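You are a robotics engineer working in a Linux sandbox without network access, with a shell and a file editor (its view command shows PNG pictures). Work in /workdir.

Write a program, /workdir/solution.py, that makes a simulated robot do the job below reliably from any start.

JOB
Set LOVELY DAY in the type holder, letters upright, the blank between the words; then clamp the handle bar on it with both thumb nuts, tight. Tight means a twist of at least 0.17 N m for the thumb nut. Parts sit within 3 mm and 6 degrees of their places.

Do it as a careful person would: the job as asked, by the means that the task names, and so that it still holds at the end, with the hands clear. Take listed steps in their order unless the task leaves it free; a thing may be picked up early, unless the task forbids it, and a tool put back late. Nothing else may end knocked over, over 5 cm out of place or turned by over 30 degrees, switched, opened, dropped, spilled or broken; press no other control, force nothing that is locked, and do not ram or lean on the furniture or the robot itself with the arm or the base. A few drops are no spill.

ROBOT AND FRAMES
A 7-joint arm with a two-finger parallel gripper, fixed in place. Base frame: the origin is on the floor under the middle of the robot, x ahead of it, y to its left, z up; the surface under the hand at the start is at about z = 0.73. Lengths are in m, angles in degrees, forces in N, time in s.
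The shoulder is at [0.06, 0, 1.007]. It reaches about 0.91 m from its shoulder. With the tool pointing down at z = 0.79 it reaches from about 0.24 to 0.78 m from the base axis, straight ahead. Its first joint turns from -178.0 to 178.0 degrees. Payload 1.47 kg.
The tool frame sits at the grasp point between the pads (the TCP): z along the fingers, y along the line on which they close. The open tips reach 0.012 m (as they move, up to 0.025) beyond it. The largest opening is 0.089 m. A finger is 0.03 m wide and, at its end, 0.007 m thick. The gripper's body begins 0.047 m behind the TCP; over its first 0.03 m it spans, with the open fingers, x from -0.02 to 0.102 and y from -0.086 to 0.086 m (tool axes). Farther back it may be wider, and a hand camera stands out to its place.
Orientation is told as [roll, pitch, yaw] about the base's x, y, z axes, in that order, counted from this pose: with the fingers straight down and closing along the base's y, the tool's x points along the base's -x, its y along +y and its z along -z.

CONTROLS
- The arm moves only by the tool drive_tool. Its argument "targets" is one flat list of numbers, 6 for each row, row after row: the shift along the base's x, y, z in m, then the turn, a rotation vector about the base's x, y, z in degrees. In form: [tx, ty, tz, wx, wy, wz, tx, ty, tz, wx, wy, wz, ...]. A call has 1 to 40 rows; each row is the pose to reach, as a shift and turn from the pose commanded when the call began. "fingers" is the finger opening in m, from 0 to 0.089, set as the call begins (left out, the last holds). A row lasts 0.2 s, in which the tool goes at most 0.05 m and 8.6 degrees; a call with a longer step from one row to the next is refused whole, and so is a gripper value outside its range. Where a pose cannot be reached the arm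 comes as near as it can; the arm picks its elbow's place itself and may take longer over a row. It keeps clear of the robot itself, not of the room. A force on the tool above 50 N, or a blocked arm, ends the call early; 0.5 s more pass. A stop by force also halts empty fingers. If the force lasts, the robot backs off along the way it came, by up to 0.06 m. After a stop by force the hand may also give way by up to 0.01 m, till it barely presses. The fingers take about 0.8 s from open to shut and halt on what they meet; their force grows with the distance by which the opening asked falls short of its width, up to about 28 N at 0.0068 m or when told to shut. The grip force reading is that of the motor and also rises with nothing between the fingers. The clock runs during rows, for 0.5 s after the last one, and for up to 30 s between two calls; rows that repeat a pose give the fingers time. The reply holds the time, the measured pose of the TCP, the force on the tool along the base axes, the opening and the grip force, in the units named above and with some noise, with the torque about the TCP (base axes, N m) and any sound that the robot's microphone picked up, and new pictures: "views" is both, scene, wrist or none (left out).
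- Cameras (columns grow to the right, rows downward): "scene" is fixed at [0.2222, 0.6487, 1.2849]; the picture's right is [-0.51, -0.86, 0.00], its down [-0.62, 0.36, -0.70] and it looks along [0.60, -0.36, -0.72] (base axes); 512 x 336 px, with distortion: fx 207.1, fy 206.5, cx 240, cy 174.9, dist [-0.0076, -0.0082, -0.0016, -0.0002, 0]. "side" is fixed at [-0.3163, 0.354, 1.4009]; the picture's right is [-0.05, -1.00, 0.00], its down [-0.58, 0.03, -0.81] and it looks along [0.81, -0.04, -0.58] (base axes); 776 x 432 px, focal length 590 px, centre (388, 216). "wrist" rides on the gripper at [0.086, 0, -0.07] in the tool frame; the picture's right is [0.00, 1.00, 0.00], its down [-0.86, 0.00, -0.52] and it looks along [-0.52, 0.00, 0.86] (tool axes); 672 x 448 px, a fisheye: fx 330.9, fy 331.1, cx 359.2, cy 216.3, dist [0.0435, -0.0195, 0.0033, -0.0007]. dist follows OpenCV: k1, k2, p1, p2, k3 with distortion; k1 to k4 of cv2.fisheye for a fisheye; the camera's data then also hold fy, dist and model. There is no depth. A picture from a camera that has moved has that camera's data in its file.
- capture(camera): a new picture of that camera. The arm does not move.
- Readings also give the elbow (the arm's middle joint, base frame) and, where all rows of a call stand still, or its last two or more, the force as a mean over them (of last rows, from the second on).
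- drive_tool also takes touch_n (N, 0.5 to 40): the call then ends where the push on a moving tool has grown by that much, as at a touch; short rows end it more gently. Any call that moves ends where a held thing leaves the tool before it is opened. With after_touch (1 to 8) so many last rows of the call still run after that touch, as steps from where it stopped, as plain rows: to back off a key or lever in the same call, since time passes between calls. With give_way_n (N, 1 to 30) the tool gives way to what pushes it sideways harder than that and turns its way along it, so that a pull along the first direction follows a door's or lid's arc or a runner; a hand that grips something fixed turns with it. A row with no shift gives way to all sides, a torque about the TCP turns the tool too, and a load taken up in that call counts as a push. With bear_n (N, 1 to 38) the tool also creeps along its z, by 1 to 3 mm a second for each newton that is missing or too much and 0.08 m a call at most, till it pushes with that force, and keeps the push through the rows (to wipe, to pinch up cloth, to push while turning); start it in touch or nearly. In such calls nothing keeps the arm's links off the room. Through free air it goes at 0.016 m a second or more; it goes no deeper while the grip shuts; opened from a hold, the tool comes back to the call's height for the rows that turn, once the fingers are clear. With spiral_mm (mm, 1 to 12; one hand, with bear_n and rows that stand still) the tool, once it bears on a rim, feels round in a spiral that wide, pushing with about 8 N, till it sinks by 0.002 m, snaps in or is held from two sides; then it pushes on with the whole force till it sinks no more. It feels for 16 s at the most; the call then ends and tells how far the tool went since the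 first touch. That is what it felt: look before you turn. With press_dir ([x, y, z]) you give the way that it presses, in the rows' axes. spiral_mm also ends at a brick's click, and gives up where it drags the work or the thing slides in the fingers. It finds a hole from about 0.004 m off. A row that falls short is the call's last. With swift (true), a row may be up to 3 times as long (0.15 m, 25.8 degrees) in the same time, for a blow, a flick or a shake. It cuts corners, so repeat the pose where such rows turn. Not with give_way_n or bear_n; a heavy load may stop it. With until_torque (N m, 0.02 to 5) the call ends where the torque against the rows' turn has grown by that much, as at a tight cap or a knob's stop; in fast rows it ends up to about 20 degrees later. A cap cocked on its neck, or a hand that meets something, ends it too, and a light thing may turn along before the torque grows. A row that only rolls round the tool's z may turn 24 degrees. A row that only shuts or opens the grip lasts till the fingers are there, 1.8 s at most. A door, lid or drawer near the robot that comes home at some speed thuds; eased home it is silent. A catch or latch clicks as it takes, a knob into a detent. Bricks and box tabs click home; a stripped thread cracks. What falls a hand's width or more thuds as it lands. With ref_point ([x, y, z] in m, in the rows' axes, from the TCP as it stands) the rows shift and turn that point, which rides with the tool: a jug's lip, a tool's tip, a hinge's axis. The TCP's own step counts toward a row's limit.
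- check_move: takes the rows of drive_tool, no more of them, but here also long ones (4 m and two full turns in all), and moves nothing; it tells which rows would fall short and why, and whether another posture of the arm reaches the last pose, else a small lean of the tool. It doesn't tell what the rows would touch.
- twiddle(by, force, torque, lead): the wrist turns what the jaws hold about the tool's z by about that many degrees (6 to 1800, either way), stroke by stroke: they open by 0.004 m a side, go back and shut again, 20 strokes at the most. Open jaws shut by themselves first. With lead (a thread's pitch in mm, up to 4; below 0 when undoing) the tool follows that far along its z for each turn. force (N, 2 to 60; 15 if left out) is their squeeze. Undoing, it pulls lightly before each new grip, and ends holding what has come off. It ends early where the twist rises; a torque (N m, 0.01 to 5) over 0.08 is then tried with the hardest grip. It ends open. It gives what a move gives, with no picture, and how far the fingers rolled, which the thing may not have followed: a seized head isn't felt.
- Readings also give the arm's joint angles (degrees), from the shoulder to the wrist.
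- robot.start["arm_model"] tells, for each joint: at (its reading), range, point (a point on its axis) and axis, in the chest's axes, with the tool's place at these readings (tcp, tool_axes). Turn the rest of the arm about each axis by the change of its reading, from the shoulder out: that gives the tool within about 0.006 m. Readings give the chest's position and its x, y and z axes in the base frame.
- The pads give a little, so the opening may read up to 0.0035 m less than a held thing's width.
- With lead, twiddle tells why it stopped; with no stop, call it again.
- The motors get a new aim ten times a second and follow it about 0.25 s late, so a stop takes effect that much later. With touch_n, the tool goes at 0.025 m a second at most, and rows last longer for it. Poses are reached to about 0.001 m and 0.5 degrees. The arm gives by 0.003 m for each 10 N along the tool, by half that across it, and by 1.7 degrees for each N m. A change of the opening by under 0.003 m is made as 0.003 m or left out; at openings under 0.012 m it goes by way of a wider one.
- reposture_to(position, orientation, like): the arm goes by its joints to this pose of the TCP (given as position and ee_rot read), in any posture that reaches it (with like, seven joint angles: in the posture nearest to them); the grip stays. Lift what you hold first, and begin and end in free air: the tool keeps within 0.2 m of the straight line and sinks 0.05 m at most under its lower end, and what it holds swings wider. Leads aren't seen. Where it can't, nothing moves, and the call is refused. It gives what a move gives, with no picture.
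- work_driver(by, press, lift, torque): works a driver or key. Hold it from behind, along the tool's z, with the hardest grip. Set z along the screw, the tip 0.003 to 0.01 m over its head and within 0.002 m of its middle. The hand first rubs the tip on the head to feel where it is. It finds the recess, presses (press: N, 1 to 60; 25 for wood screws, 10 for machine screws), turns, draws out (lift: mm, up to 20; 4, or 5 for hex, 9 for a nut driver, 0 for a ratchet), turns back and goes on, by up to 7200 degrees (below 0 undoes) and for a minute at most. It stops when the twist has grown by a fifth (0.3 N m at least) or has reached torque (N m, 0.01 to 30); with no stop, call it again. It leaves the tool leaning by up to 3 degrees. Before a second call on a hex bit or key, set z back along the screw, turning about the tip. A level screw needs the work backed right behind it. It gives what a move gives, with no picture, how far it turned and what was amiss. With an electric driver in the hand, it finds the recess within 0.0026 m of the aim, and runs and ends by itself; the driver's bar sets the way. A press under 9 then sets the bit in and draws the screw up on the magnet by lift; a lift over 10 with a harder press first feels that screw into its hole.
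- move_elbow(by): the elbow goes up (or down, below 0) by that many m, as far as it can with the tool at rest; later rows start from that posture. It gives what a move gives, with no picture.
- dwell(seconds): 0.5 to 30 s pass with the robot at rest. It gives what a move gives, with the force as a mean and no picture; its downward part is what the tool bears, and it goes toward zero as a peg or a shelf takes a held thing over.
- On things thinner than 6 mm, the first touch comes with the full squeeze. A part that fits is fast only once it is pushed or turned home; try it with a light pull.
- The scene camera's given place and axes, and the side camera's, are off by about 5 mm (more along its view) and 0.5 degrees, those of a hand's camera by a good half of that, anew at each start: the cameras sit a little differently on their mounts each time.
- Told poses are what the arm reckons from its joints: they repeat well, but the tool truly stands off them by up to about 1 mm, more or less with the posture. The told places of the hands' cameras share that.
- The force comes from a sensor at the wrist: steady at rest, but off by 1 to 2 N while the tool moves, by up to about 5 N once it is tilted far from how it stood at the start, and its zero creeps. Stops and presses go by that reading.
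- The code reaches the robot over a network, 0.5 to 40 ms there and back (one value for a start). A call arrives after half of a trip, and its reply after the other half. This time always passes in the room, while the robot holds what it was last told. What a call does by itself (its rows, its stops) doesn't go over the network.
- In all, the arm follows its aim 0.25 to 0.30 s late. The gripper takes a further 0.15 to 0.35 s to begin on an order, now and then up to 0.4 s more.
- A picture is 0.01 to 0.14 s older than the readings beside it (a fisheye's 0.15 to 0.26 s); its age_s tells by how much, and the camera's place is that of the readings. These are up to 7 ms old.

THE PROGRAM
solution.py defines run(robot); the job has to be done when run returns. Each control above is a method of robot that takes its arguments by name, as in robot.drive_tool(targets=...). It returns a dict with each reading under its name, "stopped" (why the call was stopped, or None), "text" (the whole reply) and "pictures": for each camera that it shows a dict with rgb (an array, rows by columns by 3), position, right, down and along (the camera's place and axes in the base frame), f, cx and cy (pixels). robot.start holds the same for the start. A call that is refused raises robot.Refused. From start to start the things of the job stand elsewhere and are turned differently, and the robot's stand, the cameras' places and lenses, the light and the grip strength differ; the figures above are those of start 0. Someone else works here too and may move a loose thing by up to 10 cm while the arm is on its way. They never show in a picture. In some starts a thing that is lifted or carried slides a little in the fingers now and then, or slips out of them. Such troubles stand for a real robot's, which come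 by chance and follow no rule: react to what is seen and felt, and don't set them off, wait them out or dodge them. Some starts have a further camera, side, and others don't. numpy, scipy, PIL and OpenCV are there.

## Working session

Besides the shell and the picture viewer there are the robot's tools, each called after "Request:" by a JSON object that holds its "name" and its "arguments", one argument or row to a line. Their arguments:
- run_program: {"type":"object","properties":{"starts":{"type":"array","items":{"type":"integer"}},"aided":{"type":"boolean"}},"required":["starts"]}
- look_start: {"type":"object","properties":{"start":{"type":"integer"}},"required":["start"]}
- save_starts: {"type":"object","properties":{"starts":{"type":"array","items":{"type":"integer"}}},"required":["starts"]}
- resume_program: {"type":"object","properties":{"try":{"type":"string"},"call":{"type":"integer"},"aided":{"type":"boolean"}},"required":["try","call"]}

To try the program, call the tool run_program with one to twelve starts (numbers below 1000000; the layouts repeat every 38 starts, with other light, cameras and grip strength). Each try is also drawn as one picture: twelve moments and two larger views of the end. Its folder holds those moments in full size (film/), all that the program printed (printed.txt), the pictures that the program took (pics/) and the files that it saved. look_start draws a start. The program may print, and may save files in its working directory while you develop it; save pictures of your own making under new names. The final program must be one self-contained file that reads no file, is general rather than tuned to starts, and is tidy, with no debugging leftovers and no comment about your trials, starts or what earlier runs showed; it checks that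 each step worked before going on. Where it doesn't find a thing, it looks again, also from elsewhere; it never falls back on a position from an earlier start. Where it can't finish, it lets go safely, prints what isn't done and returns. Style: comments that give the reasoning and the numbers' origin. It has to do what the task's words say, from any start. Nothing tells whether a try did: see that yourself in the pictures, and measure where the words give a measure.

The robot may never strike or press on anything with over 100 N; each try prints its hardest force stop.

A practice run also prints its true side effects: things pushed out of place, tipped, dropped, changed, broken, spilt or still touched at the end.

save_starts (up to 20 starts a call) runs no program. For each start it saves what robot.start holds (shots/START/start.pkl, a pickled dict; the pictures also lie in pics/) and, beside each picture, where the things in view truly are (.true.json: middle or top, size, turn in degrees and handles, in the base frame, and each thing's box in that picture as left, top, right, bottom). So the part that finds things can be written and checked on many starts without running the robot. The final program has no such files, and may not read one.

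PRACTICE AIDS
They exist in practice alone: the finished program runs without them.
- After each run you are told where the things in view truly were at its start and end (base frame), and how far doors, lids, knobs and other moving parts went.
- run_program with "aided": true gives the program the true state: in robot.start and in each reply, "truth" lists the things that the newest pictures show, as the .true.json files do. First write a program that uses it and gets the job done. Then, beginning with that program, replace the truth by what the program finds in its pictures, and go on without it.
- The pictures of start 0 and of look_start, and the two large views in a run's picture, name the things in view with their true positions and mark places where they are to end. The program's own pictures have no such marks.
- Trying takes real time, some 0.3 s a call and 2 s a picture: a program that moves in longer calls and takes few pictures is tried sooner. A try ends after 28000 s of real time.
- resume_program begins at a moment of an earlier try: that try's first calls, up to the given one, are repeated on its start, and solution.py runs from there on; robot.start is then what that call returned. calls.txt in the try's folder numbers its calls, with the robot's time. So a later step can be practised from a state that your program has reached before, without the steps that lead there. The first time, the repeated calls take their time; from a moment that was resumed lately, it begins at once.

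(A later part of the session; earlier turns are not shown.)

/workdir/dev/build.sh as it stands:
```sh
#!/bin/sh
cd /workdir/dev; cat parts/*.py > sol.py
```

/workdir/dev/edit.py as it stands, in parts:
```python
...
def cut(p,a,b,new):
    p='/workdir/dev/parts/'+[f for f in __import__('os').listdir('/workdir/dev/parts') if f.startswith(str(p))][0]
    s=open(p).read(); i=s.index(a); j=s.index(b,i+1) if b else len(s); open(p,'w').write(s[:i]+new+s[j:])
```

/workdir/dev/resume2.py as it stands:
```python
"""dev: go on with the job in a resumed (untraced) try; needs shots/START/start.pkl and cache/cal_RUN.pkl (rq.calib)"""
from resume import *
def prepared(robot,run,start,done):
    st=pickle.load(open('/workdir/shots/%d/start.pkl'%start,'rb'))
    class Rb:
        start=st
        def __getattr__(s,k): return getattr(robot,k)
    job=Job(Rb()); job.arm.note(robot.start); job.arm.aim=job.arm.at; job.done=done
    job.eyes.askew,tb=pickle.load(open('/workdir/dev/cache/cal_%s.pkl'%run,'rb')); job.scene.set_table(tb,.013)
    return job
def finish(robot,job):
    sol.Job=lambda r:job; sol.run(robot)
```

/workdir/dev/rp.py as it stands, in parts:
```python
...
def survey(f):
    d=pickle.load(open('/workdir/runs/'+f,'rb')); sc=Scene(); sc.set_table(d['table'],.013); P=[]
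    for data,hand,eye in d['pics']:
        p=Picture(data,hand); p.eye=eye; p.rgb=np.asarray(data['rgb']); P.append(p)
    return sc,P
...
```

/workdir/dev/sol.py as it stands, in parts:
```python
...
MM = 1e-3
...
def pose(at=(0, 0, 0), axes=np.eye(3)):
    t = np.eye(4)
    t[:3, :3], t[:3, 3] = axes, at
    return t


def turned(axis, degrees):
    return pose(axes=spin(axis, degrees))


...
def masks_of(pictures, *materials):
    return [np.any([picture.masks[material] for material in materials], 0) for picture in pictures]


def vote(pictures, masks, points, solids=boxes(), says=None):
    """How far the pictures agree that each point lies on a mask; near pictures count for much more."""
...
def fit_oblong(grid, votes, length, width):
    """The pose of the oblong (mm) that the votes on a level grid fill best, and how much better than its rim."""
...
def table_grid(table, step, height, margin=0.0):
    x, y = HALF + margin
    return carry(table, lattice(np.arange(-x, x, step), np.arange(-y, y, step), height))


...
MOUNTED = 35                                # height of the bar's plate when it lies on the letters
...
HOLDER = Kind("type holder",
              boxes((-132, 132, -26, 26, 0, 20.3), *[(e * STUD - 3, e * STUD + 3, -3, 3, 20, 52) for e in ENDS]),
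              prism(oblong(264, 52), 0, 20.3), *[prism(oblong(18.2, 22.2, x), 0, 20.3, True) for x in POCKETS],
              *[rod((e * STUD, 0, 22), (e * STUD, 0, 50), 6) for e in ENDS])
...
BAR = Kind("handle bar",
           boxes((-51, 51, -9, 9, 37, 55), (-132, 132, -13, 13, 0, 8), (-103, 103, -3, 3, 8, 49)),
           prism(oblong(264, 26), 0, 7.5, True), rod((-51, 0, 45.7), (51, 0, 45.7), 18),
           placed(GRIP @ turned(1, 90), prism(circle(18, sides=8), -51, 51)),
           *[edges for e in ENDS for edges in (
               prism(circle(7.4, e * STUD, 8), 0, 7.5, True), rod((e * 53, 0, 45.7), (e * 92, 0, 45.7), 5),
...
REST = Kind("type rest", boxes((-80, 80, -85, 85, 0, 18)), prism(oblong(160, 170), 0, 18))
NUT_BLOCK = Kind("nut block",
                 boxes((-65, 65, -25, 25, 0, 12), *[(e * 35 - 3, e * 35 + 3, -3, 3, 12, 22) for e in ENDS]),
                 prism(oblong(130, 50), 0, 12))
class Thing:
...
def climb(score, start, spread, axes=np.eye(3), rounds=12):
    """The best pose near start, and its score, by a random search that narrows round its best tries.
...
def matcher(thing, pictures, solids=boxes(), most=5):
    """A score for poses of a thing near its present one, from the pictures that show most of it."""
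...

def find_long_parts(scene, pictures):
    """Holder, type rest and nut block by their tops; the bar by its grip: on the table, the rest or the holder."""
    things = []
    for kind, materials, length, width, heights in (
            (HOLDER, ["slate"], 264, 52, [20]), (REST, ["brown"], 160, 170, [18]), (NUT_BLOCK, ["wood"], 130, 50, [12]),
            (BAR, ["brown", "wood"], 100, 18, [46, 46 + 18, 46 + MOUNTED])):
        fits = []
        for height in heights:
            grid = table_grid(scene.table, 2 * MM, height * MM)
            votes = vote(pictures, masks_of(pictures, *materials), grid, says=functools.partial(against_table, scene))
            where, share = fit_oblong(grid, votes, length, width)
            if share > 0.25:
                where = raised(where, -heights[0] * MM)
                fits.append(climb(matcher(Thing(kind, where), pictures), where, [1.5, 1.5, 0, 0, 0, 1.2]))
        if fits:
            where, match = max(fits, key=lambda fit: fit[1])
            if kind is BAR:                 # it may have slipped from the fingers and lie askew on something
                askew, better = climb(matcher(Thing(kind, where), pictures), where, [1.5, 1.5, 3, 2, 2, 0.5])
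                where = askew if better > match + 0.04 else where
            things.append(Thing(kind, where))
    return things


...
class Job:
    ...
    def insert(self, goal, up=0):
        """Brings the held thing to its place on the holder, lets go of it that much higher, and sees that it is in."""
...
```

```bash
cd /workdir && ls runs/059_start268 && cat runs/059_start268/trace.txt | tail -40; cat dev/t8.py; cat dev/rp.py; cat dev/rq.py; cat dev/trace.py
```

```text
calls.txt
film
film.png
fit002.pkl
fit003.pkl
pics
printed.txt
solution.py
start.pkl
survey001.pkl
survey004.pkl
trace.txt
  570 SURVEY 15 holder rest block bar Y L D V L Y O A E _ nut nut
  570 PICK bar [634.5 376.8 730.0] tilt 18 grip [ -0.0 -14.1  57.5] w 18
  615    refit bar m 0.35 d [ 0.4 -0.5  0.0] r [0.0 0.0 0.8] ERR [0.9 0.3 0.3] yaw 0 tilt 0/0
  618    lower short -0.9 xy [-0.2  0.3] tilt 18 [-0.1  0.5 -0.4] 
  620 PARK [177.8 593.4 741.3]
  630    held bar ERR [ 1.2 -0.2  3.0] yaw -0 tilt 57/60 toolx [ 0.5  0.9 -0.0]
  634    lower short 4.5 xy [-0.0 -0.1] tilt 42 [-0.3 -0.2 -0.1] stopped in row 2: the force on the tool 
  652    refit bar m 0.21 d [ 9.4 -1.3  0.0] r [0.0 0.0 4.3] ERR [-8.5 10.8 13.9] yaw 4 tilt 96/60
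  652 LET GO 0.0887 None | the handle bar is not where it should be
  722 SURVEY 15 holder rest block bar L Y D L V Y A E O _ nut nut
from rp import *
import multiprocessing as mp
def one(f):
    sc,P=survey(f); t0=time.time(); T=find_things(sc,P)
    return f+' %.0fs '%(time.time()-t0)+' '.join(nm(t)+(str((t.at*1e3).round().astype(int))+'%.0f'%np.degrees(np.arccos(t.pose[2,2])) if t.kind in(LETTER,BLANK) and not (t.letter and t.upright) else '') for t in T)
with mp.Pool(2) as p:
    for r in p.imap(one,sys.argv[1:]): print(r,flush=True)
"""load wrist pictures from a run's pics folder"""
import sys,json,glob,pickle,time; sys.path.insert(0,'/workdir/dev')
from sol import *
from PIL import Image
np.set_printoptions(precision=2,suppress=True,linewidth=200)
MOUNT=pose((0.086,0,-0.07),Rotation.from_matrix(np.transpose([[0,1,0],[-.856,0,-.517],[-.517,0,.856]])).as_matrix())
def pics(run,lo,hi,askew=None):
    if askew is None: askew=pickle.load(open('/workdir/runs/%s/fit001.pkl'%run,'rb'))['askew']
    out=[]
    for f in sorted(glob.glob('/workdir/runs/%s/pics/*_wrist.png'%run)):
        n=int(f.split('/')[-1].split('_')[0])
        if lo<=n<=hi:
            d=json.load(open(f[:-3]+'json')); d['rgb']=np.array(Image.open(f).convert('RGB'))
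            p=Picture(d); p.hand=p.told@inverse(MOUNT)@hand_boxes(WIDE); p.eye=p.told@askew; p.rgb=d['rgb']; out.append(p)
    return out
def scene_of(s):
    f=[k for k in range(s%38,80,38) if glob.glob('/workdir/dev/cache/all%d.pkl'%k)][0]
    A,tb,half,T=pickle.load(open('/workdir/dev/cache/all%d.pkl'%f,'rb')); sc=Scene(); sc.set_table(tb,.013); return sc
def nm(t): return (t.letter or {'letter block':'?','blank block':'_'}.get(t.kind.name,t.kind.name.split()[-1]))+('' if t.upright else '~')
KINDS={k.name:k for k in (LETTER,BLANK,NUT,HOLDER,BAR,REST,NUT_BLOCK)}
def survey(f):
    d=pickle.load(open('/workdir/runs/'+f,'rb')); sc=Scene(); sc.set_table(d['table'],.013); P=[]
    for data,hand,eye in d['pics']:
        p=Picture(data,hand); p.eye=eye; p.rgb=np.asarray(data['rgb']); P.append(p)
    return sc,P
class Fake:
    class Refused(Exception): pass
    def __init__(s,st): s.start=st
def state(run,n,start=3):
    """scene and arm at a saved fit"""
    d=pickle.load(open('/workdir/runs/%s/fit%03d.pkl'%(run,n),'rb'))
    s=pickle.load(open(sorted(glob.glob('/workdir/runs/%s/survey*.pkl'%run))[0],'rb')); sc=Scene(); sc.set_table(s['table'],.013)
    sc.things=[Thing(KINDS[k],w,l) for k,w,l in d['things']]
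    arm=Arm(Fake(pickle.load(open('/workdir/shots/%d/start.pkl'%start,'rb'))),sc); arm.note(d['reply']); arm.aim=arm.at
    return d,sc,arm
"""rebuild the program's state offline from the pictures of an untraced run"""
from rp import *
import os
def calib(run,lo,hi):
    f='cache/cal_%s.pkl'%run
    if not os.path.exists(f):
        P=pics(run,lo,hi,np.eye(4)); sc=Scene(); sc.set_table(find_table(P),0)
        for _ in range(2):
            a=calibrate(group_labels(P,sc))
            for p in P: p.eye=p.told@a
        pickle.dump((a,find_table(P)),open(f,'wb'))
    a,tb=pickle.load(open(f,'rb')); sc=Scene(); sc.set_table(tb,.013); return a,sc
def job_of(sc,start=3,done=2):
    job=Job(Fake(pickle.load(open('/workdir/shots/%d/start.pkl'%start,'rb'))))
    job.scene.__dict__.update(sc.__dict__); job.done=done; print('stock',job.take_stock()); return job
def show(T): print([(nm(t),(t.at/MM).round(1).tolist(),round(float(np.degrees(np.arccos(t.pose[2,2]))))) for t in T if t.kind is not LETTER or not t.upright],''.join(nm(t) for t in T if t.kind is LETTER))
"""dev only: logs what the job does to trace.txt in the run's folder"""
import sys,pickle,time,os; sys.path.insert(0,'/workdir/dev')
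import numpy as np
def install(sol,keep=False):
    from scipy.spatial.transform import Rotation
    S=sol
    np.set_printoptions(precision=1,suppress=True,linewidth=220,floatmode='fixed')
    G={}
    out=open('trace.txt','w')
    def clock(): return G['J'].arm.reply['clock']
    def say(*a): print('%5.0f'%clock(),*a,file=out,flush=True)
    def nm(t): return t.letter or {'letter block':'?','blank block':'_'}.get(t.kind.name,t.kind.name.split()[-1])
    def tilt(t): return np.degrees(np.arccos(np.clip(-t[2,2],-1,1)))
    def err(thing,where):
        tr=G['J'].arm.reply.get('truth')
        if not tr: return ''
        c=[t for t in tr if t['name']==thing.kind.name and 'centre' in t]
        if not c: return ''
        z={'type holder':.026,'handle bar':.0273}.get(thing.kind.name,0)
        p=S.carry(where,(0,0,z))
        t=min(c,key=lambda t:np.linalg.norm(np.array(t['centre'])-p))
        dy=(S.heading(where[:3,0])-t.get('yaw',0)+90)%180-90
        return 'ERR %s yaw %.0f tilt %s/%.0f'%((p-t['centre'])*1e3,dy if thing.kind is not S.NUT else 0,t.get('tilt'),np.degrees(np.arccos(np.clip(where[2,2],-1,1))))
    def wrapm(cls,name,after=None,before=None):
        if not hasattr(cls,name): return
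        f=getattr(cls,name)
        def g(self,*a,**k):
            c=before(self,*a,**k) if before else None
            r=f(self,*a,**k)
            if after: after(self,r,c,*a,**k)
            return r
        setattr(cls,name,g)
    def inited(s,r,c,robot):
        G.update(J=s)
        if keep: pickle.dump(robot.start,open('start.pkl','wb'))
    wrapm(S.Job,'__init__',inited)
    _jump=S.Arm.swing
    def jump(self,q):
        q0=np.array(self.reply['joint angles'])
        try: return _jump(self,q)
        except self.robot.Refused as e:
            say('   REFUSED',q0,np.array(self.reply['joint angles']),np.array(q),str(e)[:150]); raise
    S.Arm.swing=jump
    wrapm(S.Arm,'travel',lambda s,r,c,g:r or say('   NOWAY',np.array(s.reply['joint angles']),s.kinematics.solve(g),g[:3].ravel().round(3).tolist()))
    def driven(s,r,c,poses,**k):
        if not r and not s.reply['stopped'] and 'bear_n' not in k: say('   SHORT',(s.at[:3,3]-poses[-1][:3,3])*1e3,S.turn_between(poses[-1],s.at),k,np.array(s.reply['joint angles']),[l for l in s.reply['text'].split('\n') if 'short' in l or 'row' in l])
    wrapm(S.Arm,'drive',driven)
    last={}
    _climb=S.climb
    def climb2(*a,**k):
        r=_climb(*a,**k); last['r']=r; return r
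    S.climb=climb2
    _refit=S.Eyes.refit
    count=[0]
    def refit(self,thing,pictures,spread,*a,**k):
        w0=thing.pose.copy(); axes=np.eye(3)
        try: return _refit(self,thing,pictures,spread,*a,**k)
        finally:
            w,m=last['r']; held=thing not in self.scene.things
            say('   %s %s m %.2f d %s r %s'%('inhand' if held else 'refit',nm(thing),m,(w[:3,3]-w0[:3,3])@axes*1e3,S.turn_between(w0,w)@axes),err(thing,w0 if held else w))
            if keep:
                count[0]+=1
                pickle.dump(dict(reply=self.arm.reply,at=self.arm.at,askew=self.askew,kind=thing.kind.name,letter=thing.letter,pose=w0,fit=w,held=held,
                    load=self.arm.load,grip=G['J'].hand.grasp and G['J'].hand.grasp.grip,holding=G['J'].hand.held and (G['J'].hand.held.kind.name,G['J'].hand.held.letter),things=[(t.kind.name,t.pose,t.letter) for t in self.scene.things]),open('fit%03d.pkl'%count[0],'wb'))
    S.Eyes.refit=refit
    wrapm(S.Hand,'take',None,lambda s,t,g:say('PICK',nm(t),t.at*1e3,'tilt %.0f'%tilt(t.pose@S.inverse(g.grip)),'grip',g.grip[:3,3]*1e3,'w %.0f'%(g.width*1e3)))
    wrapm(S.Hand,'lower',lambda s,r,c,t,*a,**k:say('   lower short %.1f xy %s tilt %.0f'%(r*1e3,(s.arm.at[:2,3]-t[:2,3])*1e3,tilt(t)),s.arm.force,(s.arm.reply['stopped'] or '')[:40]))
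    def glanced(s,r,c):
        h=G['J'].hand
        if h.held and s.arm.reply.get('truth'): say('   held',nm(h.held),err(h.held,s.arm.at@h.grasp.grip),'toolx',s.arm.at[:3,0])
    wrapm(S.Eyes,'glance',glanced)
    wrapm(S.Hand,'ease_in',lambda s,r,c,t,up:say('   eased %.1f up %.0f xy %s'%((s.arm.at[2,3]-t[2,3])*1e3,up*1e3,(s.arm.at[:2,3]-t[:2,3])*1e3),s.arm.force,'grip',s.arm.reply['grip_force']))
    wrapm(S.Hand,'press',lambda s,r,c,*a,**k:say('   PRESS',a,k,'sank %.1f'%(r*1e3),s.arm.force,(s.arm.reply['stopped'] or '')[:40]))
    _pi=S.Picture.__init__
    def pi(self,data,*a): _pi(self,data,*a); self.data=data
    S.Picture.__init__=pi
    wrapm(S.Hand,'park',None,lambda s,g:say('PARK',g[:3,3]*1e3))
    wrapm(S.Job,'nut_height',lambda s,r,c,*a:say('   height %.1f'%(r*1e3)))
    _ft=S.find_things
    def ft(scene,pictures):
        count[0]+=1
        if keep: pickle.dump(dict(table=scene.table,pics=[(p.data,p.hand,p.eye) for p in pictures]),open('survey%03d.pkl'%count[0],'wb'))
        r=_ft(scene,pictures); say('SURVEY',len(pictures),' '.join(nm(t)+('' if t.upright else '~') for t in r))
        return r
    S.find_things=ft
    _tw=S.Job.twist
    def tw(self,*a):
        r=_tw(self,*a); last.setdefault('tw',[]).append('%.0f'%(r*100)); last['f']=max(last.get('f',0),np.hypot(*self.arm.force[:2])); return r
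    S.Job.twist=tw
    wrapm(S.Job,'turn_nut',lambda s,r,c,*a,**k:say('TURNED %d %.0f %.2f'%a,k,'%.2f'%r,'maxF %.1f'%last.pop('f',0),'\n        twists',' '.join(last.pop('tw',[]))))
    wrapm(S.Planner,'stroke',lambda s,r,c,*a:say('   stroke tilt %.0f half %.0f'%(tilt(r[0]),r[1])))
    def noted(s,r,c,reply):
        for l in reply.get('text','').split('\n'):
            if l.startswith('sound') or 'leant' in l or 'microph' in l or 'heard' in l: 
                if 'J' in G: say('   SOUND',l[:80])
    wrapm(S.Arm,'note',noted)
    wrapm(S.Hand,'let_go',None,lambda s:say('LET GO',s.arm.width,s.arm.reply['stopped'],'|',sys.exc_info()[1]))
    return say
```

View /workdir/runs/059_start268/film.png

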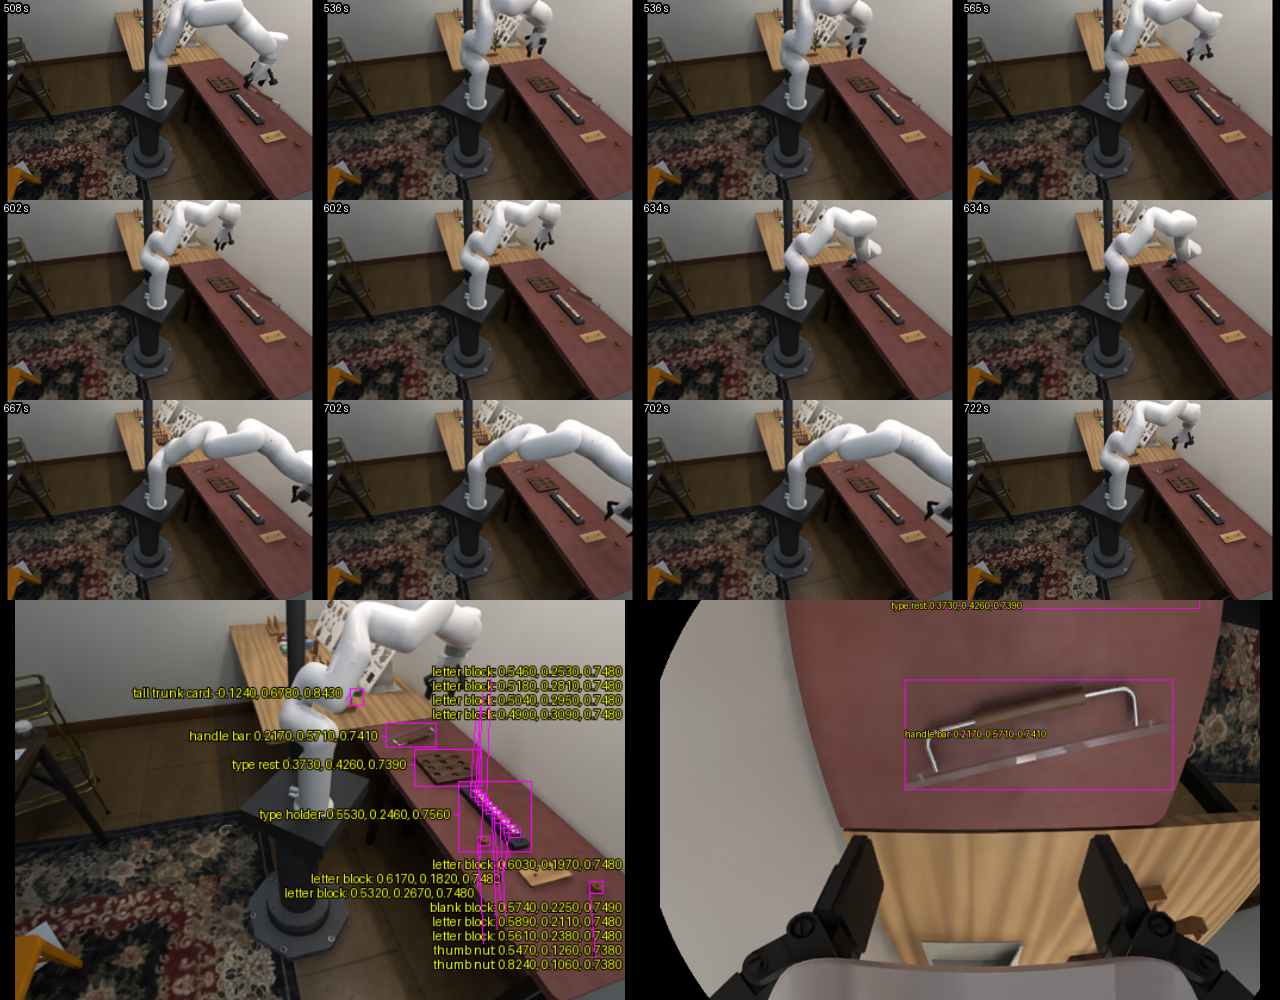

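```bash
cd /workdir && export OMP_NUM_THREADS=1 OPENBLAS_NUM_THREADS=1 && ls runs/*/survey*.pkl | wc -l && cat > dev/q14.py <<'E'
from rp import *
import multiprocessing as mp
def one(f):
    scene,pictures=survey(f); out=[]
    for height,roll in [(46,0),(64,0),(81,0),(9,96),(9,-96),(27,96),(27,-96)]:
        grid=table_grid(scene.table,2*MM,height*MM)
        votes=vote(pictures,masks_of(pictures,'brown','wood'),grid,says=functools.partial(against_table,scene))
        where,share=fit_oblong(grid,votes,100,18)
        where=where@turned(0,roll)@pose(-46*MM*Z)
        w,m=climb(matcher(Thing(BAR,where),pictures),where,[1.5,1.5,0,0,0,1.2])
        out.append('%.2f/%.2f'%(share,m))
    return f+' '+' '.join(out)
with mp.Pool(2) as p:
    for r in p.imap(one,sys.argv[1:]): print(r,flush=True)
E
cd runs && time python3 ../dev/q14.py 059_start268/survey00*.pkl $(ls 049*/survey*.pkl 048*/survey*.pkl | head -40)
```

```text
279
059_start268/survey001.pkl 0.54/0.47 0.33/0.28 0.30/0.09 0.50/0.27 0.50/0.24 0.39/0.20 0.39/0.13
059_start268/survey004.pkl 0.30/0.13 0.31/0.17 0.29/0.11 0.59/0.44 0.59/0.34 0.40/0.20 0.40/0.13
048_start154/survey001.pkl 0.60/0.50 0.41/0.28 0.31/0.21 0.51/0.24 0.51/0.23 0.42/0.22 0.42/0.18
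048_start154/survey051.pkl 0.35/0.44 0.31/0.36 0.64/0.55 0.51/0.25 0.51/0.23 0.42/0.20 0.42/0.14
048_start154/survey053.pkl 0.34/0.42 0.31/0.41 0.64/0.54 0.51/0.25 0.51/0.23 0.42/0.20 0.42/0.14
048_start177/survey001.pkl 0.60/0.56 0.38/0.31 0.42/0.12 0.50/0.32 0.50/0.26 0.38/0.14 0.38/0.17
048_start189/survey001.pkl 0.66/0.51 0.37/0.29 0.33/0.13 0.51/0.30 0.51/0.25 0.44/0.20 0.44/0.18
048_start190/survey001.pkl 0.63/0.51 0.38/0.30 0.34/0.18 0.49/0.25 0.49/0.26 0.41/0.17 0.41/0.17
048_start190/survey037.pkl 0.64/0.52 0.31/0.30 0.32/0.12 0.50/0.25 0.50/0.26 0.44/0.45 0.44/0.36
048_start190/survey039.pkl 0.67/0.52 0.32/0.18 0.32/0.14 0.51/0.25 0.51/0.25 0.43/0.41 0.43/0.35
048_start192/survey001.pkl 0.62/0.48 0.40/0.28 0.30/0.20 0.52/0.25 0.52/0.23 0.43/0.22 0.43/0.20
048_start200/survey001.pkl 0.64/0.56 0.36/0.33 0.29/0.28 0.51/0.29 0.51/0.28 0.40/0.25 0.40/0.19
048_start203/survey001.pkl 0.48/0.51 0.31/0.15 0.29/0.26 0.51/0.27 0.51/0.25 0.42/0.21 0.42/0.17
048_start204/survey001.pkl 0.54/0.50 0.34/0.28 0.30/0.17 0.52/0.24 0.52/0.22 0.45/0.13 0.45/0.21
048_start210/survey001.pkl 0.62/0.55 0.34/0.32 0.31/0.15 0.51/0.26 0.51/0.30 0.43/0.16 0.43/0.18
048_start210/survey003.pkl 0.64/0.56 0.40/0.32 0.30/0.16 0.52/0.26 0.52/0.30 0.40/0.17 0.40/0.19
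048_start210/survey007.pkl 0.63/0.57 0.37/0.32 0.29/0.15 0.52/0.25 0.52/0.30 0.42/0.20 0.42/0.19
048_start213/survey001.pkl 0.54/0.50 0.39/0.32 0.34/0.16 0.52/0.29 0.52/0.26 0.40/0.22 0.40/0.18
048_start213/survey012.pkl 0.55/0.50 0.39/0.31 0.34/0.17 0.52/0.28 0.52/0.25 0.42/0.25 0.42/0.22
048_start223/survey001.pkl 0.65/0.50 0.41/0.31 0.31/0.13 0.51/0.24 0.51/0.25 0.41/0.22 0.41/0.25
048_start227/survey001.pkl 0.55/0.51 0.30/0.26 0.33/0.14 0.52/0.28 0.52/0.25 0.40/0.19 0.40/0.19
049_start228/survey001.pkl 0.64/0.50 0.35/0.31 0.30/0.20 0.50/0.25 0.50/0.28 0.39/0.21 0.39/0.17
049_start228/survey037.pkl 0.70/0.51 0.35/0.31 0.30/0.14 0.50/0.26 0.50/0.28 0.41/0.46 0.41/0.38
049_start228/survey039.pkl 0.69/0.51 0.34/0.27 0.28/0.14 0.50/0.26 0.50/0.28 0.42/0.43 0.42/0.34
049_start228/survey065.pkl 0.31/0.14 0.30/0.44 0.62/0.51 0.50/0.25 0.50/0.25 0.43/0.36 0.43/0.38
049_start229/survey001.pkl 0.65/0.52 0.43/0.29 0.31/0.12 0.51/0.30 0.51/0.22 0.44/0.22 0.44/0.16
049_start230/survey001.pkl 0.58/0.51 0.34/0.28 0.29/0.19 0.50/0.27 0.50/0.26 0.39/0.24 0.39/0.23
049_start231/survey001.pkl 0.57/0.52 0.34/0.32 0.30/0.20 0.52/0.27 0.52/0.26 0.40/0.18 0.40/0.26
049_start232/survey001.pkl 0.59/0.48 0.31/0.24 0.31/0.16 0.49/0.31 0.49/0.27 0.39/0.17 0.39/0.13
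049_start232/survey047.pkl 0.31/0.13 0.53/0.40 0.76/0.51 0.50/0.15 0.50/0.16 0.39/0.14 0.39/0.15
049_start232/survey050.pkl 0.31/0.13 0.52/0.39 0.73/0.52 0.50/0.32 0.50/0.28 0.40/0.14 0.40/0.16
049_start233/survey001.pkl 0.61/0.52 0.39/0.32 0.33/0.15 0.51/0.25 0.51/0.25 0.42/0.27 0.42/0.19
049_start234/survey001.pkl 0.65/0.52 0.41/0.29 0.31/0.14 0.51/0.24 0.51/0.24 0.43/0.24 0.43/0.23
049_start235/survey001.pkl 0.56/0.51 0.40/0.30 0.32/0.23 0.50/0.26 0.50/0.28 0.37/0.23 0.37/0.23
049_start235/survey031.pkl 0.58/0.50 0.40/0.30 0.26/0.16 0.50/0.27 0.50/0.27 0.42/0.47 0.42/0.44
049_start236/survey001.pkl 0.59/0.53 0.40/0.31 0.37/0.19 0.51/0.25 0.51/0.21 0.42/0.22 0.42/0.22
049_start237/survey001.pkl 0.61/0.50 0.40/0.26 0.32/0.11 0.52/0.25 0.52/0.22 0.42/0.20 0.42/0.20
049_start238/survey001.pkl 0.63/0.51 0.37/0.30 0.32/0.26 0.51/0.31 0.51/0.30 0.42/0.25 0.42/0.18
049_start239/survey001.pkl 0.55/0.52 0.34/0.18 0.28/0.17 0.51/0.27 0.51/0.29 0.37/0.21 0.37/0.23
real	5m46.064s
user	11m12.311s
sys	0m2.026s
```

```bash
cd /workdir && cat > /tmp/e.py <<'E'
import sys; sys.path.insert(0,'/workdir/dev')
from edit import *
cut('60_survey','def find_long_parts','        if fits:\n','''def find_long_parts(scene, pictures):
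    """Holder, type rest and nut block by their tops, the bar by its grip. A stance gives the height of that and
    the part's roll: the bar may stand on the table, the rest or the holder, or have fallen on either side."""
    things = []
    for kind, materials, length, width, stances in (
            (HOLDER, ["slate"], 264, 52, [(20, 0)]), (REST, ["brown"], 160, 170, [(18, 0)]),
            (NUT_BLOCK, ["wood"], 130, 50, [(12, 0)]),
            (BAR, ["brown", "wood"], 100, 18, [(46, 0), (46 + 18, 0), (46 + MOUNTED, 0), (9, 96), (9, -96)])):
        fits = []
        for height, roll in stances:
            grid = table_grid(scene.table, 2 * MM, height * MM)
            votes = vote(pictures, masks_of(pictures, *materials), grid, says=functools.partial(against_table, scene))
            where, share = fit_oblong(grid, votes, length, width)
            if share > 0.25:
                where = where @ turned(0, roll) @ pose(-stances[0][0] * MM * Z)
                fits.append(climb(matcher(Thing(kind, where), pictures), where, [1.5, 1.5, 0, 0, 0, 1.2]))
''')
E
cat dev/edit.py; python3 /tmp/e.py && sh dev/build.sh && grep -n "def find_long_parts" -A28 dev/sol.py; sed -n 60,125p runs/059_start268/calls.txt | cut -c1-120
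```

```text
def sub(p,a,b):
    p='/workdir/dev/parts/'+[f for f in __import__('os').listdir('/workdir/dev/parts') if f.startswith(str(p))][0]
    s=open(p).read(); assert s.count(a)==1,(p,s.count(a),a); open(p,'w').write(s.replace(a,b))
def cut(p,a,b,new):
    p='/workdir/dev/parts/'+[f for f in __import__('os').listdir('/workdir/dev/parts') if f.startswith(str(p))][0]
    s=open(p).read(); i=s.index(a); j=s.index(b,i+1) if b else len(s); open(p,'w').write(s[:i]+new+s[j:])
825:def find_long_parts(scene, pictures):
826-    """Holder, type rest and nut block by their tops, the bar by its grip. A stance gives the height of that and
827-    the part's roll: the bar may stand on the table, the rest or the holder, or have fallen on either side."""
828-    things = []
829-    for kind, materials, length, width, stances in (
830-            (HOLDER, ["slate"], 264, 52, [(20, 0)]), (REST, ["brown"], 160, 170, [(18, 0)]),
831-            (NUT_BLOCK, ["wood"], 130, 50, [(12, 0)]),
832-            (BAR, ["brown", "wood"], 100, 18, [(46, 0), (46 + 18, 0), (46 + MOUNTED, 0), (9, 96), (9, -96)])):
833-        fits = []
834-        for height, roll in stances:
835-            grid = table_grid(scene.table, 2 * MM, height * MM)
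836-            votes = vote(pictures, masks_of(pictures, *materials), grid, says=functools.partial(against_table, scene))
837-            where, share = fit_oblong(grid, votes, length, width)
838-            if share > 0.25:
839-                where = where @ turned(0, roll) @ pose(-stances[0][0] * MM * Z)
840-                fits.append(climb(matcher(Thing(kind, where), pictures), where, [1.5, 1.5, 0, 0, 0, 1.2]))
841-        if fits:
842-            where, match = max(fits, key=lambda fit: fit[1])
843-            if kind is BAR:                 # it may have slipped from the fingers and lie askew on something
844-                askew, better = climb(matcher(Thing(kind, where), pictures), where, [1.5, 1.5, 3, 2, 2, 0.5])
845-                where = askew if better > match + 0.04 else where
846-            things.append(Thing(kind, where))
847-    return things
848-
849-
850-ATTITUDES = np.array([np.eye(3), spin(0, 180), spin(0, 90), spin(1, 90)])    # on either end, on either side
851-
852-
853-def fit_loose(kind, seed, pictures, masks, solids):
60 131.5 s drive_tool
61 133.0 s reposture_to
62 134.5 s reposture_to
63 135.9 s drive_tool
64 138.5 s drive_tool
65 139.9 s drive_tool
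66 141.4 s drive_tool
67 142.9 s reposture_to
68 144.4 s reposture_to
69 145.8 s drive_tool
70 148.3 s drive_tool
71 150.3 s drive_tool
72 151.4 s drive_tool
73 152.8 s drive_tool
74 154.2 s drive_tool
75 155.6 s drive_tool
76 157.2 s reposture_to
77 158.7 s reposture_to
78 160.2 s reposture_to
79 161.6 s drive_tool
80 164.2 s drive_tool
81 165.6 s drive_tool
82 167.1 s drive_tool
83 168.7 s reposture_to
84 170.3 s reposture_to
85 171.8 s reposture_to
86 173.2 s drive_tool
87 175.7 s drive_tool
88 177.5 s drive_tool
89 179.4 s drive_tool
90 180.2 s drive_tool
91 181.4 s drive_tool
92 182.6 s drive_tool
93 183.9 s drive_tool
94 185.2 s drive_tool
95 186.8 s reposture_to
96 188.4 s reposture_to
97 190.0 s reposture_to
98 191.5 s reposture_to
99 192.9 s drive_tool
100 195.5 s drive_tool
101 196.8 s drive_tool
102 198.4 s drive_tool
103 200.7 s reposture_to
104 202.8 s drive_tool
105 205.4 s drive_tool
106 207.0 s drive_tool
107 208.3 s drive_tool
108 209.7 s drive_tool
109 211.1 s drive_tool
110 212.3 s drive_tool
111 213.7 s reposture_to
112 215.1 s drive_tool
113 217.6 s drive_tool
114 219.0 s drive_tool
115 220.5 s drive_tool
116 221.5 s reposture_to
117 223.0 s reposture_to
118 224.5 s reposture_to
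119 226.0 s reposture_to
120 227.6 s reposture_to
121 229.1 s reposture_to
122 230.4 s drive_tool
123 233.0 s drive_tool
124 234.5 s drive_tool
125 235.7 s drive_tool
```

```bash
cd /workdir && tail -3 runs/059_start268/calls.txt && cat > solution.py <<'E'
import sys; sys.path.insert(0,'/workdir/dev')
from resume2 import *
def run(robot):
    finish(robot,prepared(robot,'055_start268',268,1))
E
export OMP_NUM_THREADS=1 OPENBLAS_NUM_THREADS=1; cat dev/q13.py; J=2 timeout 500 python3 dev/q13.py 12 'bar side'
```

```text
395 718.0 s drive_tool
396 720.0 s reposture_to
397 722.2 s drive_tool
"""planner test: a dropped part in each attitude at random spots; follow the chain of moves"""
from rq import *
from multiprocessing import Pool
ATT={'nut inv':(NUT,spin(0,180)),'nut rim':(NUT,spin(1,90)),'nut lean':(NUT,spin(1,40)),
     'let inv':(LETTER,spin(0,180)),'let x':(LETTER,spin(0,90)),'let y':(LETTER,spin(1,90)),'blank x':(BLANK,spin(0,90)),'bar side':(BAR,spin(0,96))}
def one(arg):
    name,seed=arg; kind,att=ATT[name]; dice=np.random.default_rng(seed)
    a,sc=calib('055_start268',15,57)
    T=[Thing(KINDS[k],w,l) for k,w,l in pickle.load(open('cache/things268.pkl','rb'))]
    sc.things=[t for t in T if t.kind in (HOLDER,REST,NUT_BLOCK) or (kind is NUT and t.kind is BAR)]
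    job=Job(Fake(pickle.load(open('/workdir/shots/2/start.pkl','rb')))); job.scene.__dict__.update(sc.__dict__); sc=job.scene
    while True:
        xy=[dice.uniform(-.4,.4),dice.uniform(-.19,.2),0]; at=carry(sc.table,xy); R=spin(2,dice.uniform(0,360))@att
        low=8.5*MM*np.cos(np.radians(40))+6*MM*np.sin(np.radians(40)) if name=='nut lean' else extent(pose(axes=R)@kind.solids,-Z)
        w=pose(at+low*Z,R); w=levelled(w) if kind is NUT else w
        t=Thing(kind,w,None)
        if clearance(t.solids,sc.solids()[1:])>5*MM and clearance(t.solids,sc.wall)>5*MM and .28<np.hypot(*at[:2])<.8: break
    sc.things.append(t)
    goals={NUT:lambda:[Goal(0,job.on_stud(1,ENGAGED)@turned(2,k)) for k in range(0,360,20)],
           BAR:lambda:[Goal(0,raised(job.holder.pose,MOUNTED*MM)@turned(2,k)) for k in (0,180)]}.get(kind,lambda:[Goal(0,job.seat(4))])()
    log=[];t0=time.process_time()
    for _ in range(6):
        try: m=job.planner.next_move([t],goals,[x for x in sc.things if x is not t])
        except Trouble: log.append('FAIL'); break
        tilt=lambda p:round(np.degrees(np.arccos(-(p@inverse(m.grasp.grip))[2,2])))
        if any(m.goal is g.pose for g in goals): log.append('ok'); break
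        drop=-extent(m.goal@kind.solids,-Z)-TABLE
        log.append('%d/%d>%d%s'%(tilt(t.pose),tilt(m.goal),round(np.degrees(np.arccos(np.clip(m.goal[2,2],-1,1)))),'+%d'%round(drop/MM) if drop>MM else ''))
        t.pose=raised(m.goal,-drop)
        if kind is NUT and not abs(t.pose[2,2])>.99: t.pose=levelled(t.pose)
        if kind is BLANK and t.pose[2,2]<-.9: t.pose=t.pose@turned(0,180)
        if kind is BAR and t.pose[2,2]>.8: t.pose=pose([*t.at[:2],TABLE],spin(2,heading(t.pose[:3,0])))
    return name,seed,round((HALF[1]+.013-xy[1])/MM),round(np.hypot(*at[:2]),2),' '.join(log),round(time.process_time()-t0)
if __name__=='__main__':
    n=int(sys.argv[1]); names=sys.argv[2:] or list(ATT)
    R=Pool(int(os.environ.get('J',4))).map(one,[(k,s) for k in names for s in range(n)],1)
    for k in names:
        r=[x for x in R if x[0]==k]; bad=[x for x in r if not x[4].endswith('ok')]
        print(k,'%d/%d'%(len(r)-len(bad),len(r)),'cpu max',max(x[5] for x in r),dict(Counter(x[4] for x in r if x not in bad).most_common(4)),'bad(seed,wall mm,reach)',[(x[1],x[2],float(x[3]),x[4][:-4]) for x in bad][:10])multiprocessing.pool.RemoteTraceback: 
"""
Traceback (most recent call last):
  File "/workdir/dev/q13.py", line 8, in one
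    a,sc=calib('055_start268',15,57)
         ~~~~~^^^^^^^^^^^^^^^^^^^^^^
  File "/workdir/dev/rq.py", line 11, in calib
    pickle.dump((a,find_table(P)),open(f,'wb'))
                                  ~~~~^^^^^^^^
FileNotFoundError: [Errno 2] No such file or directory: 'cache/cal_055_start268.pkl'
"""

The above exception was the direct cause of the following exception:

Traceback (most recent call last):
  File "/workdir/dev/q13.py", line 36, in <module>
    R=Pool(int(os.environ.get('J',4))).map(one,[(k,s) for k in names for s in range(n)],1)
FileNotFoundError: [Errno 2] No such file or directory: 'cache/cal_055_start268.pkl'
```

```bash
cd /workdir/dev && export OMP_NUM_THREADS=1 OPENBLAS_NUM_THREADS=1; time J=2 timeout 550 python3 q13.py 12 'bar side'
```

```text
bar side 11/12 cpu max 3 {'6/68>22 ok': 10, '45/45>96 6/68>22 ok': 1} bad(seed,wall mm,reach) [(10, 85, 0.78, '')]
real	0m10.780s
user	0m20.518s
sys	0m0.234s
```

Request:
{"name": "resume_program", "arguments": {
  "try": "059_start268",
  "call": 397,
  "aided": true
}}

```text
start 268: the program ran to its end; ended at 1478 s after 487 calls; force stops 0; side effects: none; picture: runs/060_start268/film.png
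truly, at the start (base frame, m): type holder middle [0.553, 0.246, 0.756], turned -45.0 degrees; letter block middle [0.39, 0.275, 0.747], turned 58.0 degrees; letter block middle [0.326, 0.277, 0.747], turned -40.0 degrees; letter block middle [0.273, 0.492, 0.747], turned -27.0 degrees; blank block middle [0.447, 0.181, 0.745], turned 69.0 degrees; letter block middle [0.276, 0.286, 0.747], turned -55.0 degrees; letter block middle [0.576, 0.304, 0.747], turned 153.0 degrees; letter block middle [0.422, 0.22, 0.747], turned 25.0 degrees; letter block middle [0.456, 0.251, 0.747], turned -34.0 degrees; letter block middle [0.239, 0.335, 0.747], turned 103.0 degrees; letter block middle [0.446, 0.568, 0.747], turned -161.0 degrees; handle bar middle [0.634, 0.376, 0.757], turned -22.0 degrees; thumb nut middle [0.547, 0.126, 0.738], turned 136.0 degrees; thumb nut middle [0.824, 0.106, 0.738], turned -174.0 degrees; type rest middle [0.373, 0.426, 0.739], turned -45.0 degrees
truly, at the end (base frame, m): type holder middle [0.552, 0.244, 0.756], turned -46.0 degrees; letter block middle [0.601, 0.195, 0.748], turned -46.0 degrees; letter block middle [0.615, 0.18, 0.748], turned -46.0 degrees; letter block middle [0.532, 0.266, 0.748], turned -46.0 degrees; blank block middle [0.573, 0.223, 0.749], turned -46.0 degrees; letter block middle [0.49, 0.309, 0.748], turned -46.0 degrees; letter block middle [0.587, 0.209, 0.748], turned -46.0 degrees; letter block middle [0.504, 0.295, 0.748], turned -46.0 degrees; letter block middle [0.56, 0.237, 0.748], turned -46.0 degrees; letter block middle [0.517, 0.281, 0.748], turned -46.0 degrees; letter block middle [0.546, 0.251, 0.748], turned -46.0 degrees; handle bar middle [0.552, 0.245, 0.792], turned 134.0 degrees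; thumb nut middle [0.47, 0.329, 0.781], turned -169.0 degrees; thumb nut middle [0.634, 0.159, 0.781], turned -142.0 degrees; type rest middle [0.373, 0.426, 0.739], turned -45.0 degrees; nut block middle [0.709, 0.09, 0.741], turned -45.0 degrees
Mishap: the handle bar is not where it should be.
Done: the type is set and clamped.
```

```bash
cd /workdir && cut -c1-200 runs/060_start268/trace.txt | head -60
```

```text
  782 SURVEY 15 holder rest block bar~ L Y D Y V L O E A _ nut nut
  832    refit holder m 0.87 d [ 0.1 -0.0  0.0] r [ 0.0  0.0 -0.0] ERR [0.7 0.3 0.0] yaw -0 tilt 0/0
  832    refit L m 0.95 d [-0.3  0.4  0.0] r [0.0 0.0 0.0] ERR [ 0.1  0.9 -1.3] yaw 0 tilt 0/0
  832    refit O m 0.96 d [-0.2  0.2  0.0] r [0.0 0.0 0.0] ERR [ 0.8  0.8 -1.3] yaw -1 tilt 0/0
  832    refit V m 0.97 d [-0.2  0.2  0.0] r [0.0 0.0 0.0] ERR [ 0.2  0.9 -1.3] yaw -0 tilt 0/0
  832    refit E m 0.95 d [-0.1  0.2  0.0] r [0.0 0.0 0.0] ERR [ 0.8  0.0 -1.3] yaw -0 tilt 0/0
  832    refit L m 0.96 d [-0.1  0.3  0.0] r [0.0 0.0 0.0] ERR [ 1.0 -0.2 -1.3] yaw -0 tilt 0/0
  832    refit Y m 0.96 d [-0.3 -0.3  0.0] r [0.0 0.0 0.0] ERR [ 0.3  0.6 -1.3] yaw -0 tilt 0/0
  832    refit _ m 0.75 d [-0.1 -0.1  0.0] r [0.0 0.0 0.0] ERR [0.8 0.0 0.5] yaw -0 tilt 0/0
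  832    refit D m 0.94 d [ 0.4 -0.3  0.0] r [0.0 0.0 0.0] ERR [ 0.5 -0.1 -1.3] yaw -0 tilt 0/0
  832    refit A m 0.93 d [ 0.4 -0.3  0.0] r [0.0 0.0 0.0] ERR [ 0.6 -0.3 -1.3] yaw -0 tilt 0/0
  832    refit Y m 0.95 d [ 0.6 -0.6  0.0] r [0.0 0.0 0.0] ERR [ 0.6 -0.1 -1.3] yaw -0 tilt 0/0
  832 PICK bar [196.4 584.3 743.8] tilt 6 grip [  0.0 -45.7  20.0] w 18
  842    refit bar m 0.43 d [-1.9 -0.6  0.0] r [ 0.0 -0.0 -0.6] ERR [-2.1 -0.1 -0.0] yaw -1 tilt 96/96
  845    lower short -0.3 xy [ 0.2 -0.1] tilt 6 [ 0.3 -0.1 -0.6] 
  848 PARK [177.8 593.4 734.9]
  858    held bar ERR [1.6 1.4 1.3] yaw -0 tilt 18/22 toolx [-0.5 -0.9  0.0]
  862    lower short 1.5 xy [-0.4  0.6] tilt 68 [ 0.0 -0.4 -0.3] stopped in row 2: the force on the tool 
  888    refit bar m 0.21 d [ 3.4 -6.5  0.0] r [0.0 0.0 3.4] ERR [-3.0 -1.5  3.2] yaw 3 tilt 0/22
  888 LET GO 0.0887 None | the handle bar is not where it should be
  952 SURVEY 15 holder rest block bar L Y V D Y L A O E _ nut nut
 1002    refit holder m 0.89 d [ 0.1 -0.3  0.0] r [ 0.0  0.0 -0.1] ERR [0.5 0.3 0.0] yaw -0 tilt 0/0
 1002    refit L m 0.96 d [-0.3  0.4  0.0] r [0.0 0.0 0.0] ERR [-0.2  1.1 -1.3] yaw 0 tilt 0/0
 1002    refit O m 0.94 d [-0.0 -0.0  0.0] r [0.0 0.0 0.0] ERR [ 0.7  0.8 -1.3] yaw -0 tilt 0/0
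 1002    refit V m 0.94 d [0.0 0.0 0.0] r [0.0 0.0 0.0] ERR [ 0.1  1.0 -1.3] yaw 0 tilt 0/0
 1002    refit E m 0.92 d [ 0.1 -0.0  0.0] r [0.0 0.0 0.0] ERR [ 0.6  0.1 -1.3] yaw -0 tilt 0/0
 1002    refit L m 0.94 d [0.1 0.1 0.0] r [0.0 0.0 0.0] ERR [ 0.9 -0.1 -1.3] yaw -0 tilt 0/0
 1002    refit Y m 0.94 d [-0.6 -0.0  0.0] r [0.0 0.0 0.0] ERR [ 0.1  0.6 -1.3] yaw -0 tilt 0/0
 1002    refit _ m 0.75 d [-0.0 -0.0  0.0] r [0.0 0.0 0.0] ERR [0.7 0.1 0.5] yaw -0 tilt 0/0
 1002    refit D m 0.94 d [ 0.1 -0.0  0.0] r [0.0 0.0 0.0] ERR [ 0.3 -0.1 -1.3] yaw -0 tilt 0/0
 1002    refit A m 0.93 d [ 0.2 -0.1  0.0] r [0.0 0.0 0.0] ERR [ 0.5 -0.2 -1.3] yaw -0 tilt 0/0
 1002    refit Y m 0.95 d [ 0.4 -0.4  0.0] r [0.0 0.0 0.0] ERR [ 0.5 -0.2 -1.3] yaw -0 tilt 0/0
 1002 PICK bar [174.8 593.7 730.0] tilt 0 grip [ 0.0 -0.0 59.7] w 18
 1010    refit bar m 0.44 d [-2.4 -0.8  0.0] r [ 0.0  0.0 -0.2] ERR [-2.5 -0.2  0.3] yaw -0 tilt 0/0
 1012    lower short 0.2 xy [-0.1  0.1] tilt 0 [ 0.2 -0.4 -0.6] 
 1021    held bar ERR [ 1.5 -1.4 -0.5] yaw 0 tilt 1/0 toolx [-0.7  0.7 -0.0]
 1021    refit holder m 0.35 d [ 0.3 -0.4  0.0] r [0.0 0.0 0.0] ERR [ 0.8 -0.1  0.0] yaw -0 tilt 0/0
 1022    lower short -0.4 xy [-0.1  0.0] tilt 0 [ 0.1 -0.2 -2.2] 
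 1024    lower short 18.2 xy [ 0.2 -0.2] tilt 0 [ 0.6 -0.5 -2.1] stopped in row 4: the force on the tool 
 1025    lower short -0.1 xy [-0.2  0.0] tilt 0 [ 0.7 -0.5 -1.9] 
 1026    lower short 18.5 xy [-0.2  0.5] tilt 0 [ 0.5 -0.4 -0.5] stopped in row 5: the force on the tool 
 1028    lower short 0.1 xy [ 0.3 -0.5] tilt 0 [ 0.2 -0.4 -2.0] 
 1031    lower short 6.1 xy [-0.0 -0.2] tilt 0 [ 0.5 -0.3 -2.0] stopped in row 11: the force on the tool
 1036    PRESS (5, 0.0015) {} sank 5.8 [-0.1 -0.9  3.4] 
 1040    refit bar m 0.45 d [0.2 0.1 0.0] r [0.0 0.0 0.0] ERR [1.0 0.0 0.3] yaw -0 tilt 0/0
 1040 PICK nut [547.7 126.4 738.5] tilt 0 grip [-0.0  0.0 22.5] w 24
 1053    refit nut m 0.62 d [-0.1 -0.5  0.0] r [0.0 0.0 0.0] ERR [ 0.6 -0.1  0.5] yaw 0 tilt 0/0
 1058    lower short 0.0 xy [-0.1  0.3] tilt 0 [ 0.7 -0.4 -1.0] 
 1072    held nut ERR [-0.3  1.0  0.4] yaw 0 tilt 1/0 toolx [-0.8  0.6 -0.0]
 1072    refit holder m 0.35 d [ 0.4 -0.7  0.0] r [0.0 0.0 0.0] ERR [ 1.3 -0.7  0.0] yaw -0 tilt 0/0
 1074    lower short -0.3 xy [-0.5 -0.0] tilt 0 [ 0.7 -0.1 -1.1] 
 1076    lower short 0.4 xy [-0.1  0.3] tilt 0 [ 0.0  0.0 -0.7] stopped in row 5: the force on the tool 
 1080    refit nut m 0.68 d [0.3 0.0 0.0] r [0.0 0.0 0.0] ERR [0.5 0.5 0.0] yaw 0 tilt 0/0
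 1080 PICK nut [825.0 106.0 738.5] tilt 12 grip [ 5.1  0.0 22.3] w 24
 1088    refit nut m 0.69 d [-0.9  0.5  0.0] r [0.0 0.0 0.0] ERR [0.2 0.5 0.5] yaw 0 tilt 0/0
 1092    lower short 0.4 xy [-0.3 -0.2] tilt 12 [ 0.4 -0.4 -0.7] 
 1103    held nut ERR [ 1.4 -0.5 -0.6] yaw 0 tilt 0/0 toolx [-0.8  0.5  0.2]
 1103    refit holder m 0.48 d [-0.7  1.1  0.0] r [0.0 0.0 0.0] ERR [0.6 0.3 0.0] yaw -0 tilt 0/0
 1106    lower short -0.2 xy [-0.7 -0.4] tilt 12 [ 0.2 -0.3 -1.0] 
 1108    lower short 0.9 xy [ 0.3 -0.2] tilt 12 [ 0.4  0.0 -0.5] stopped in row 5: the force on the tool 
```

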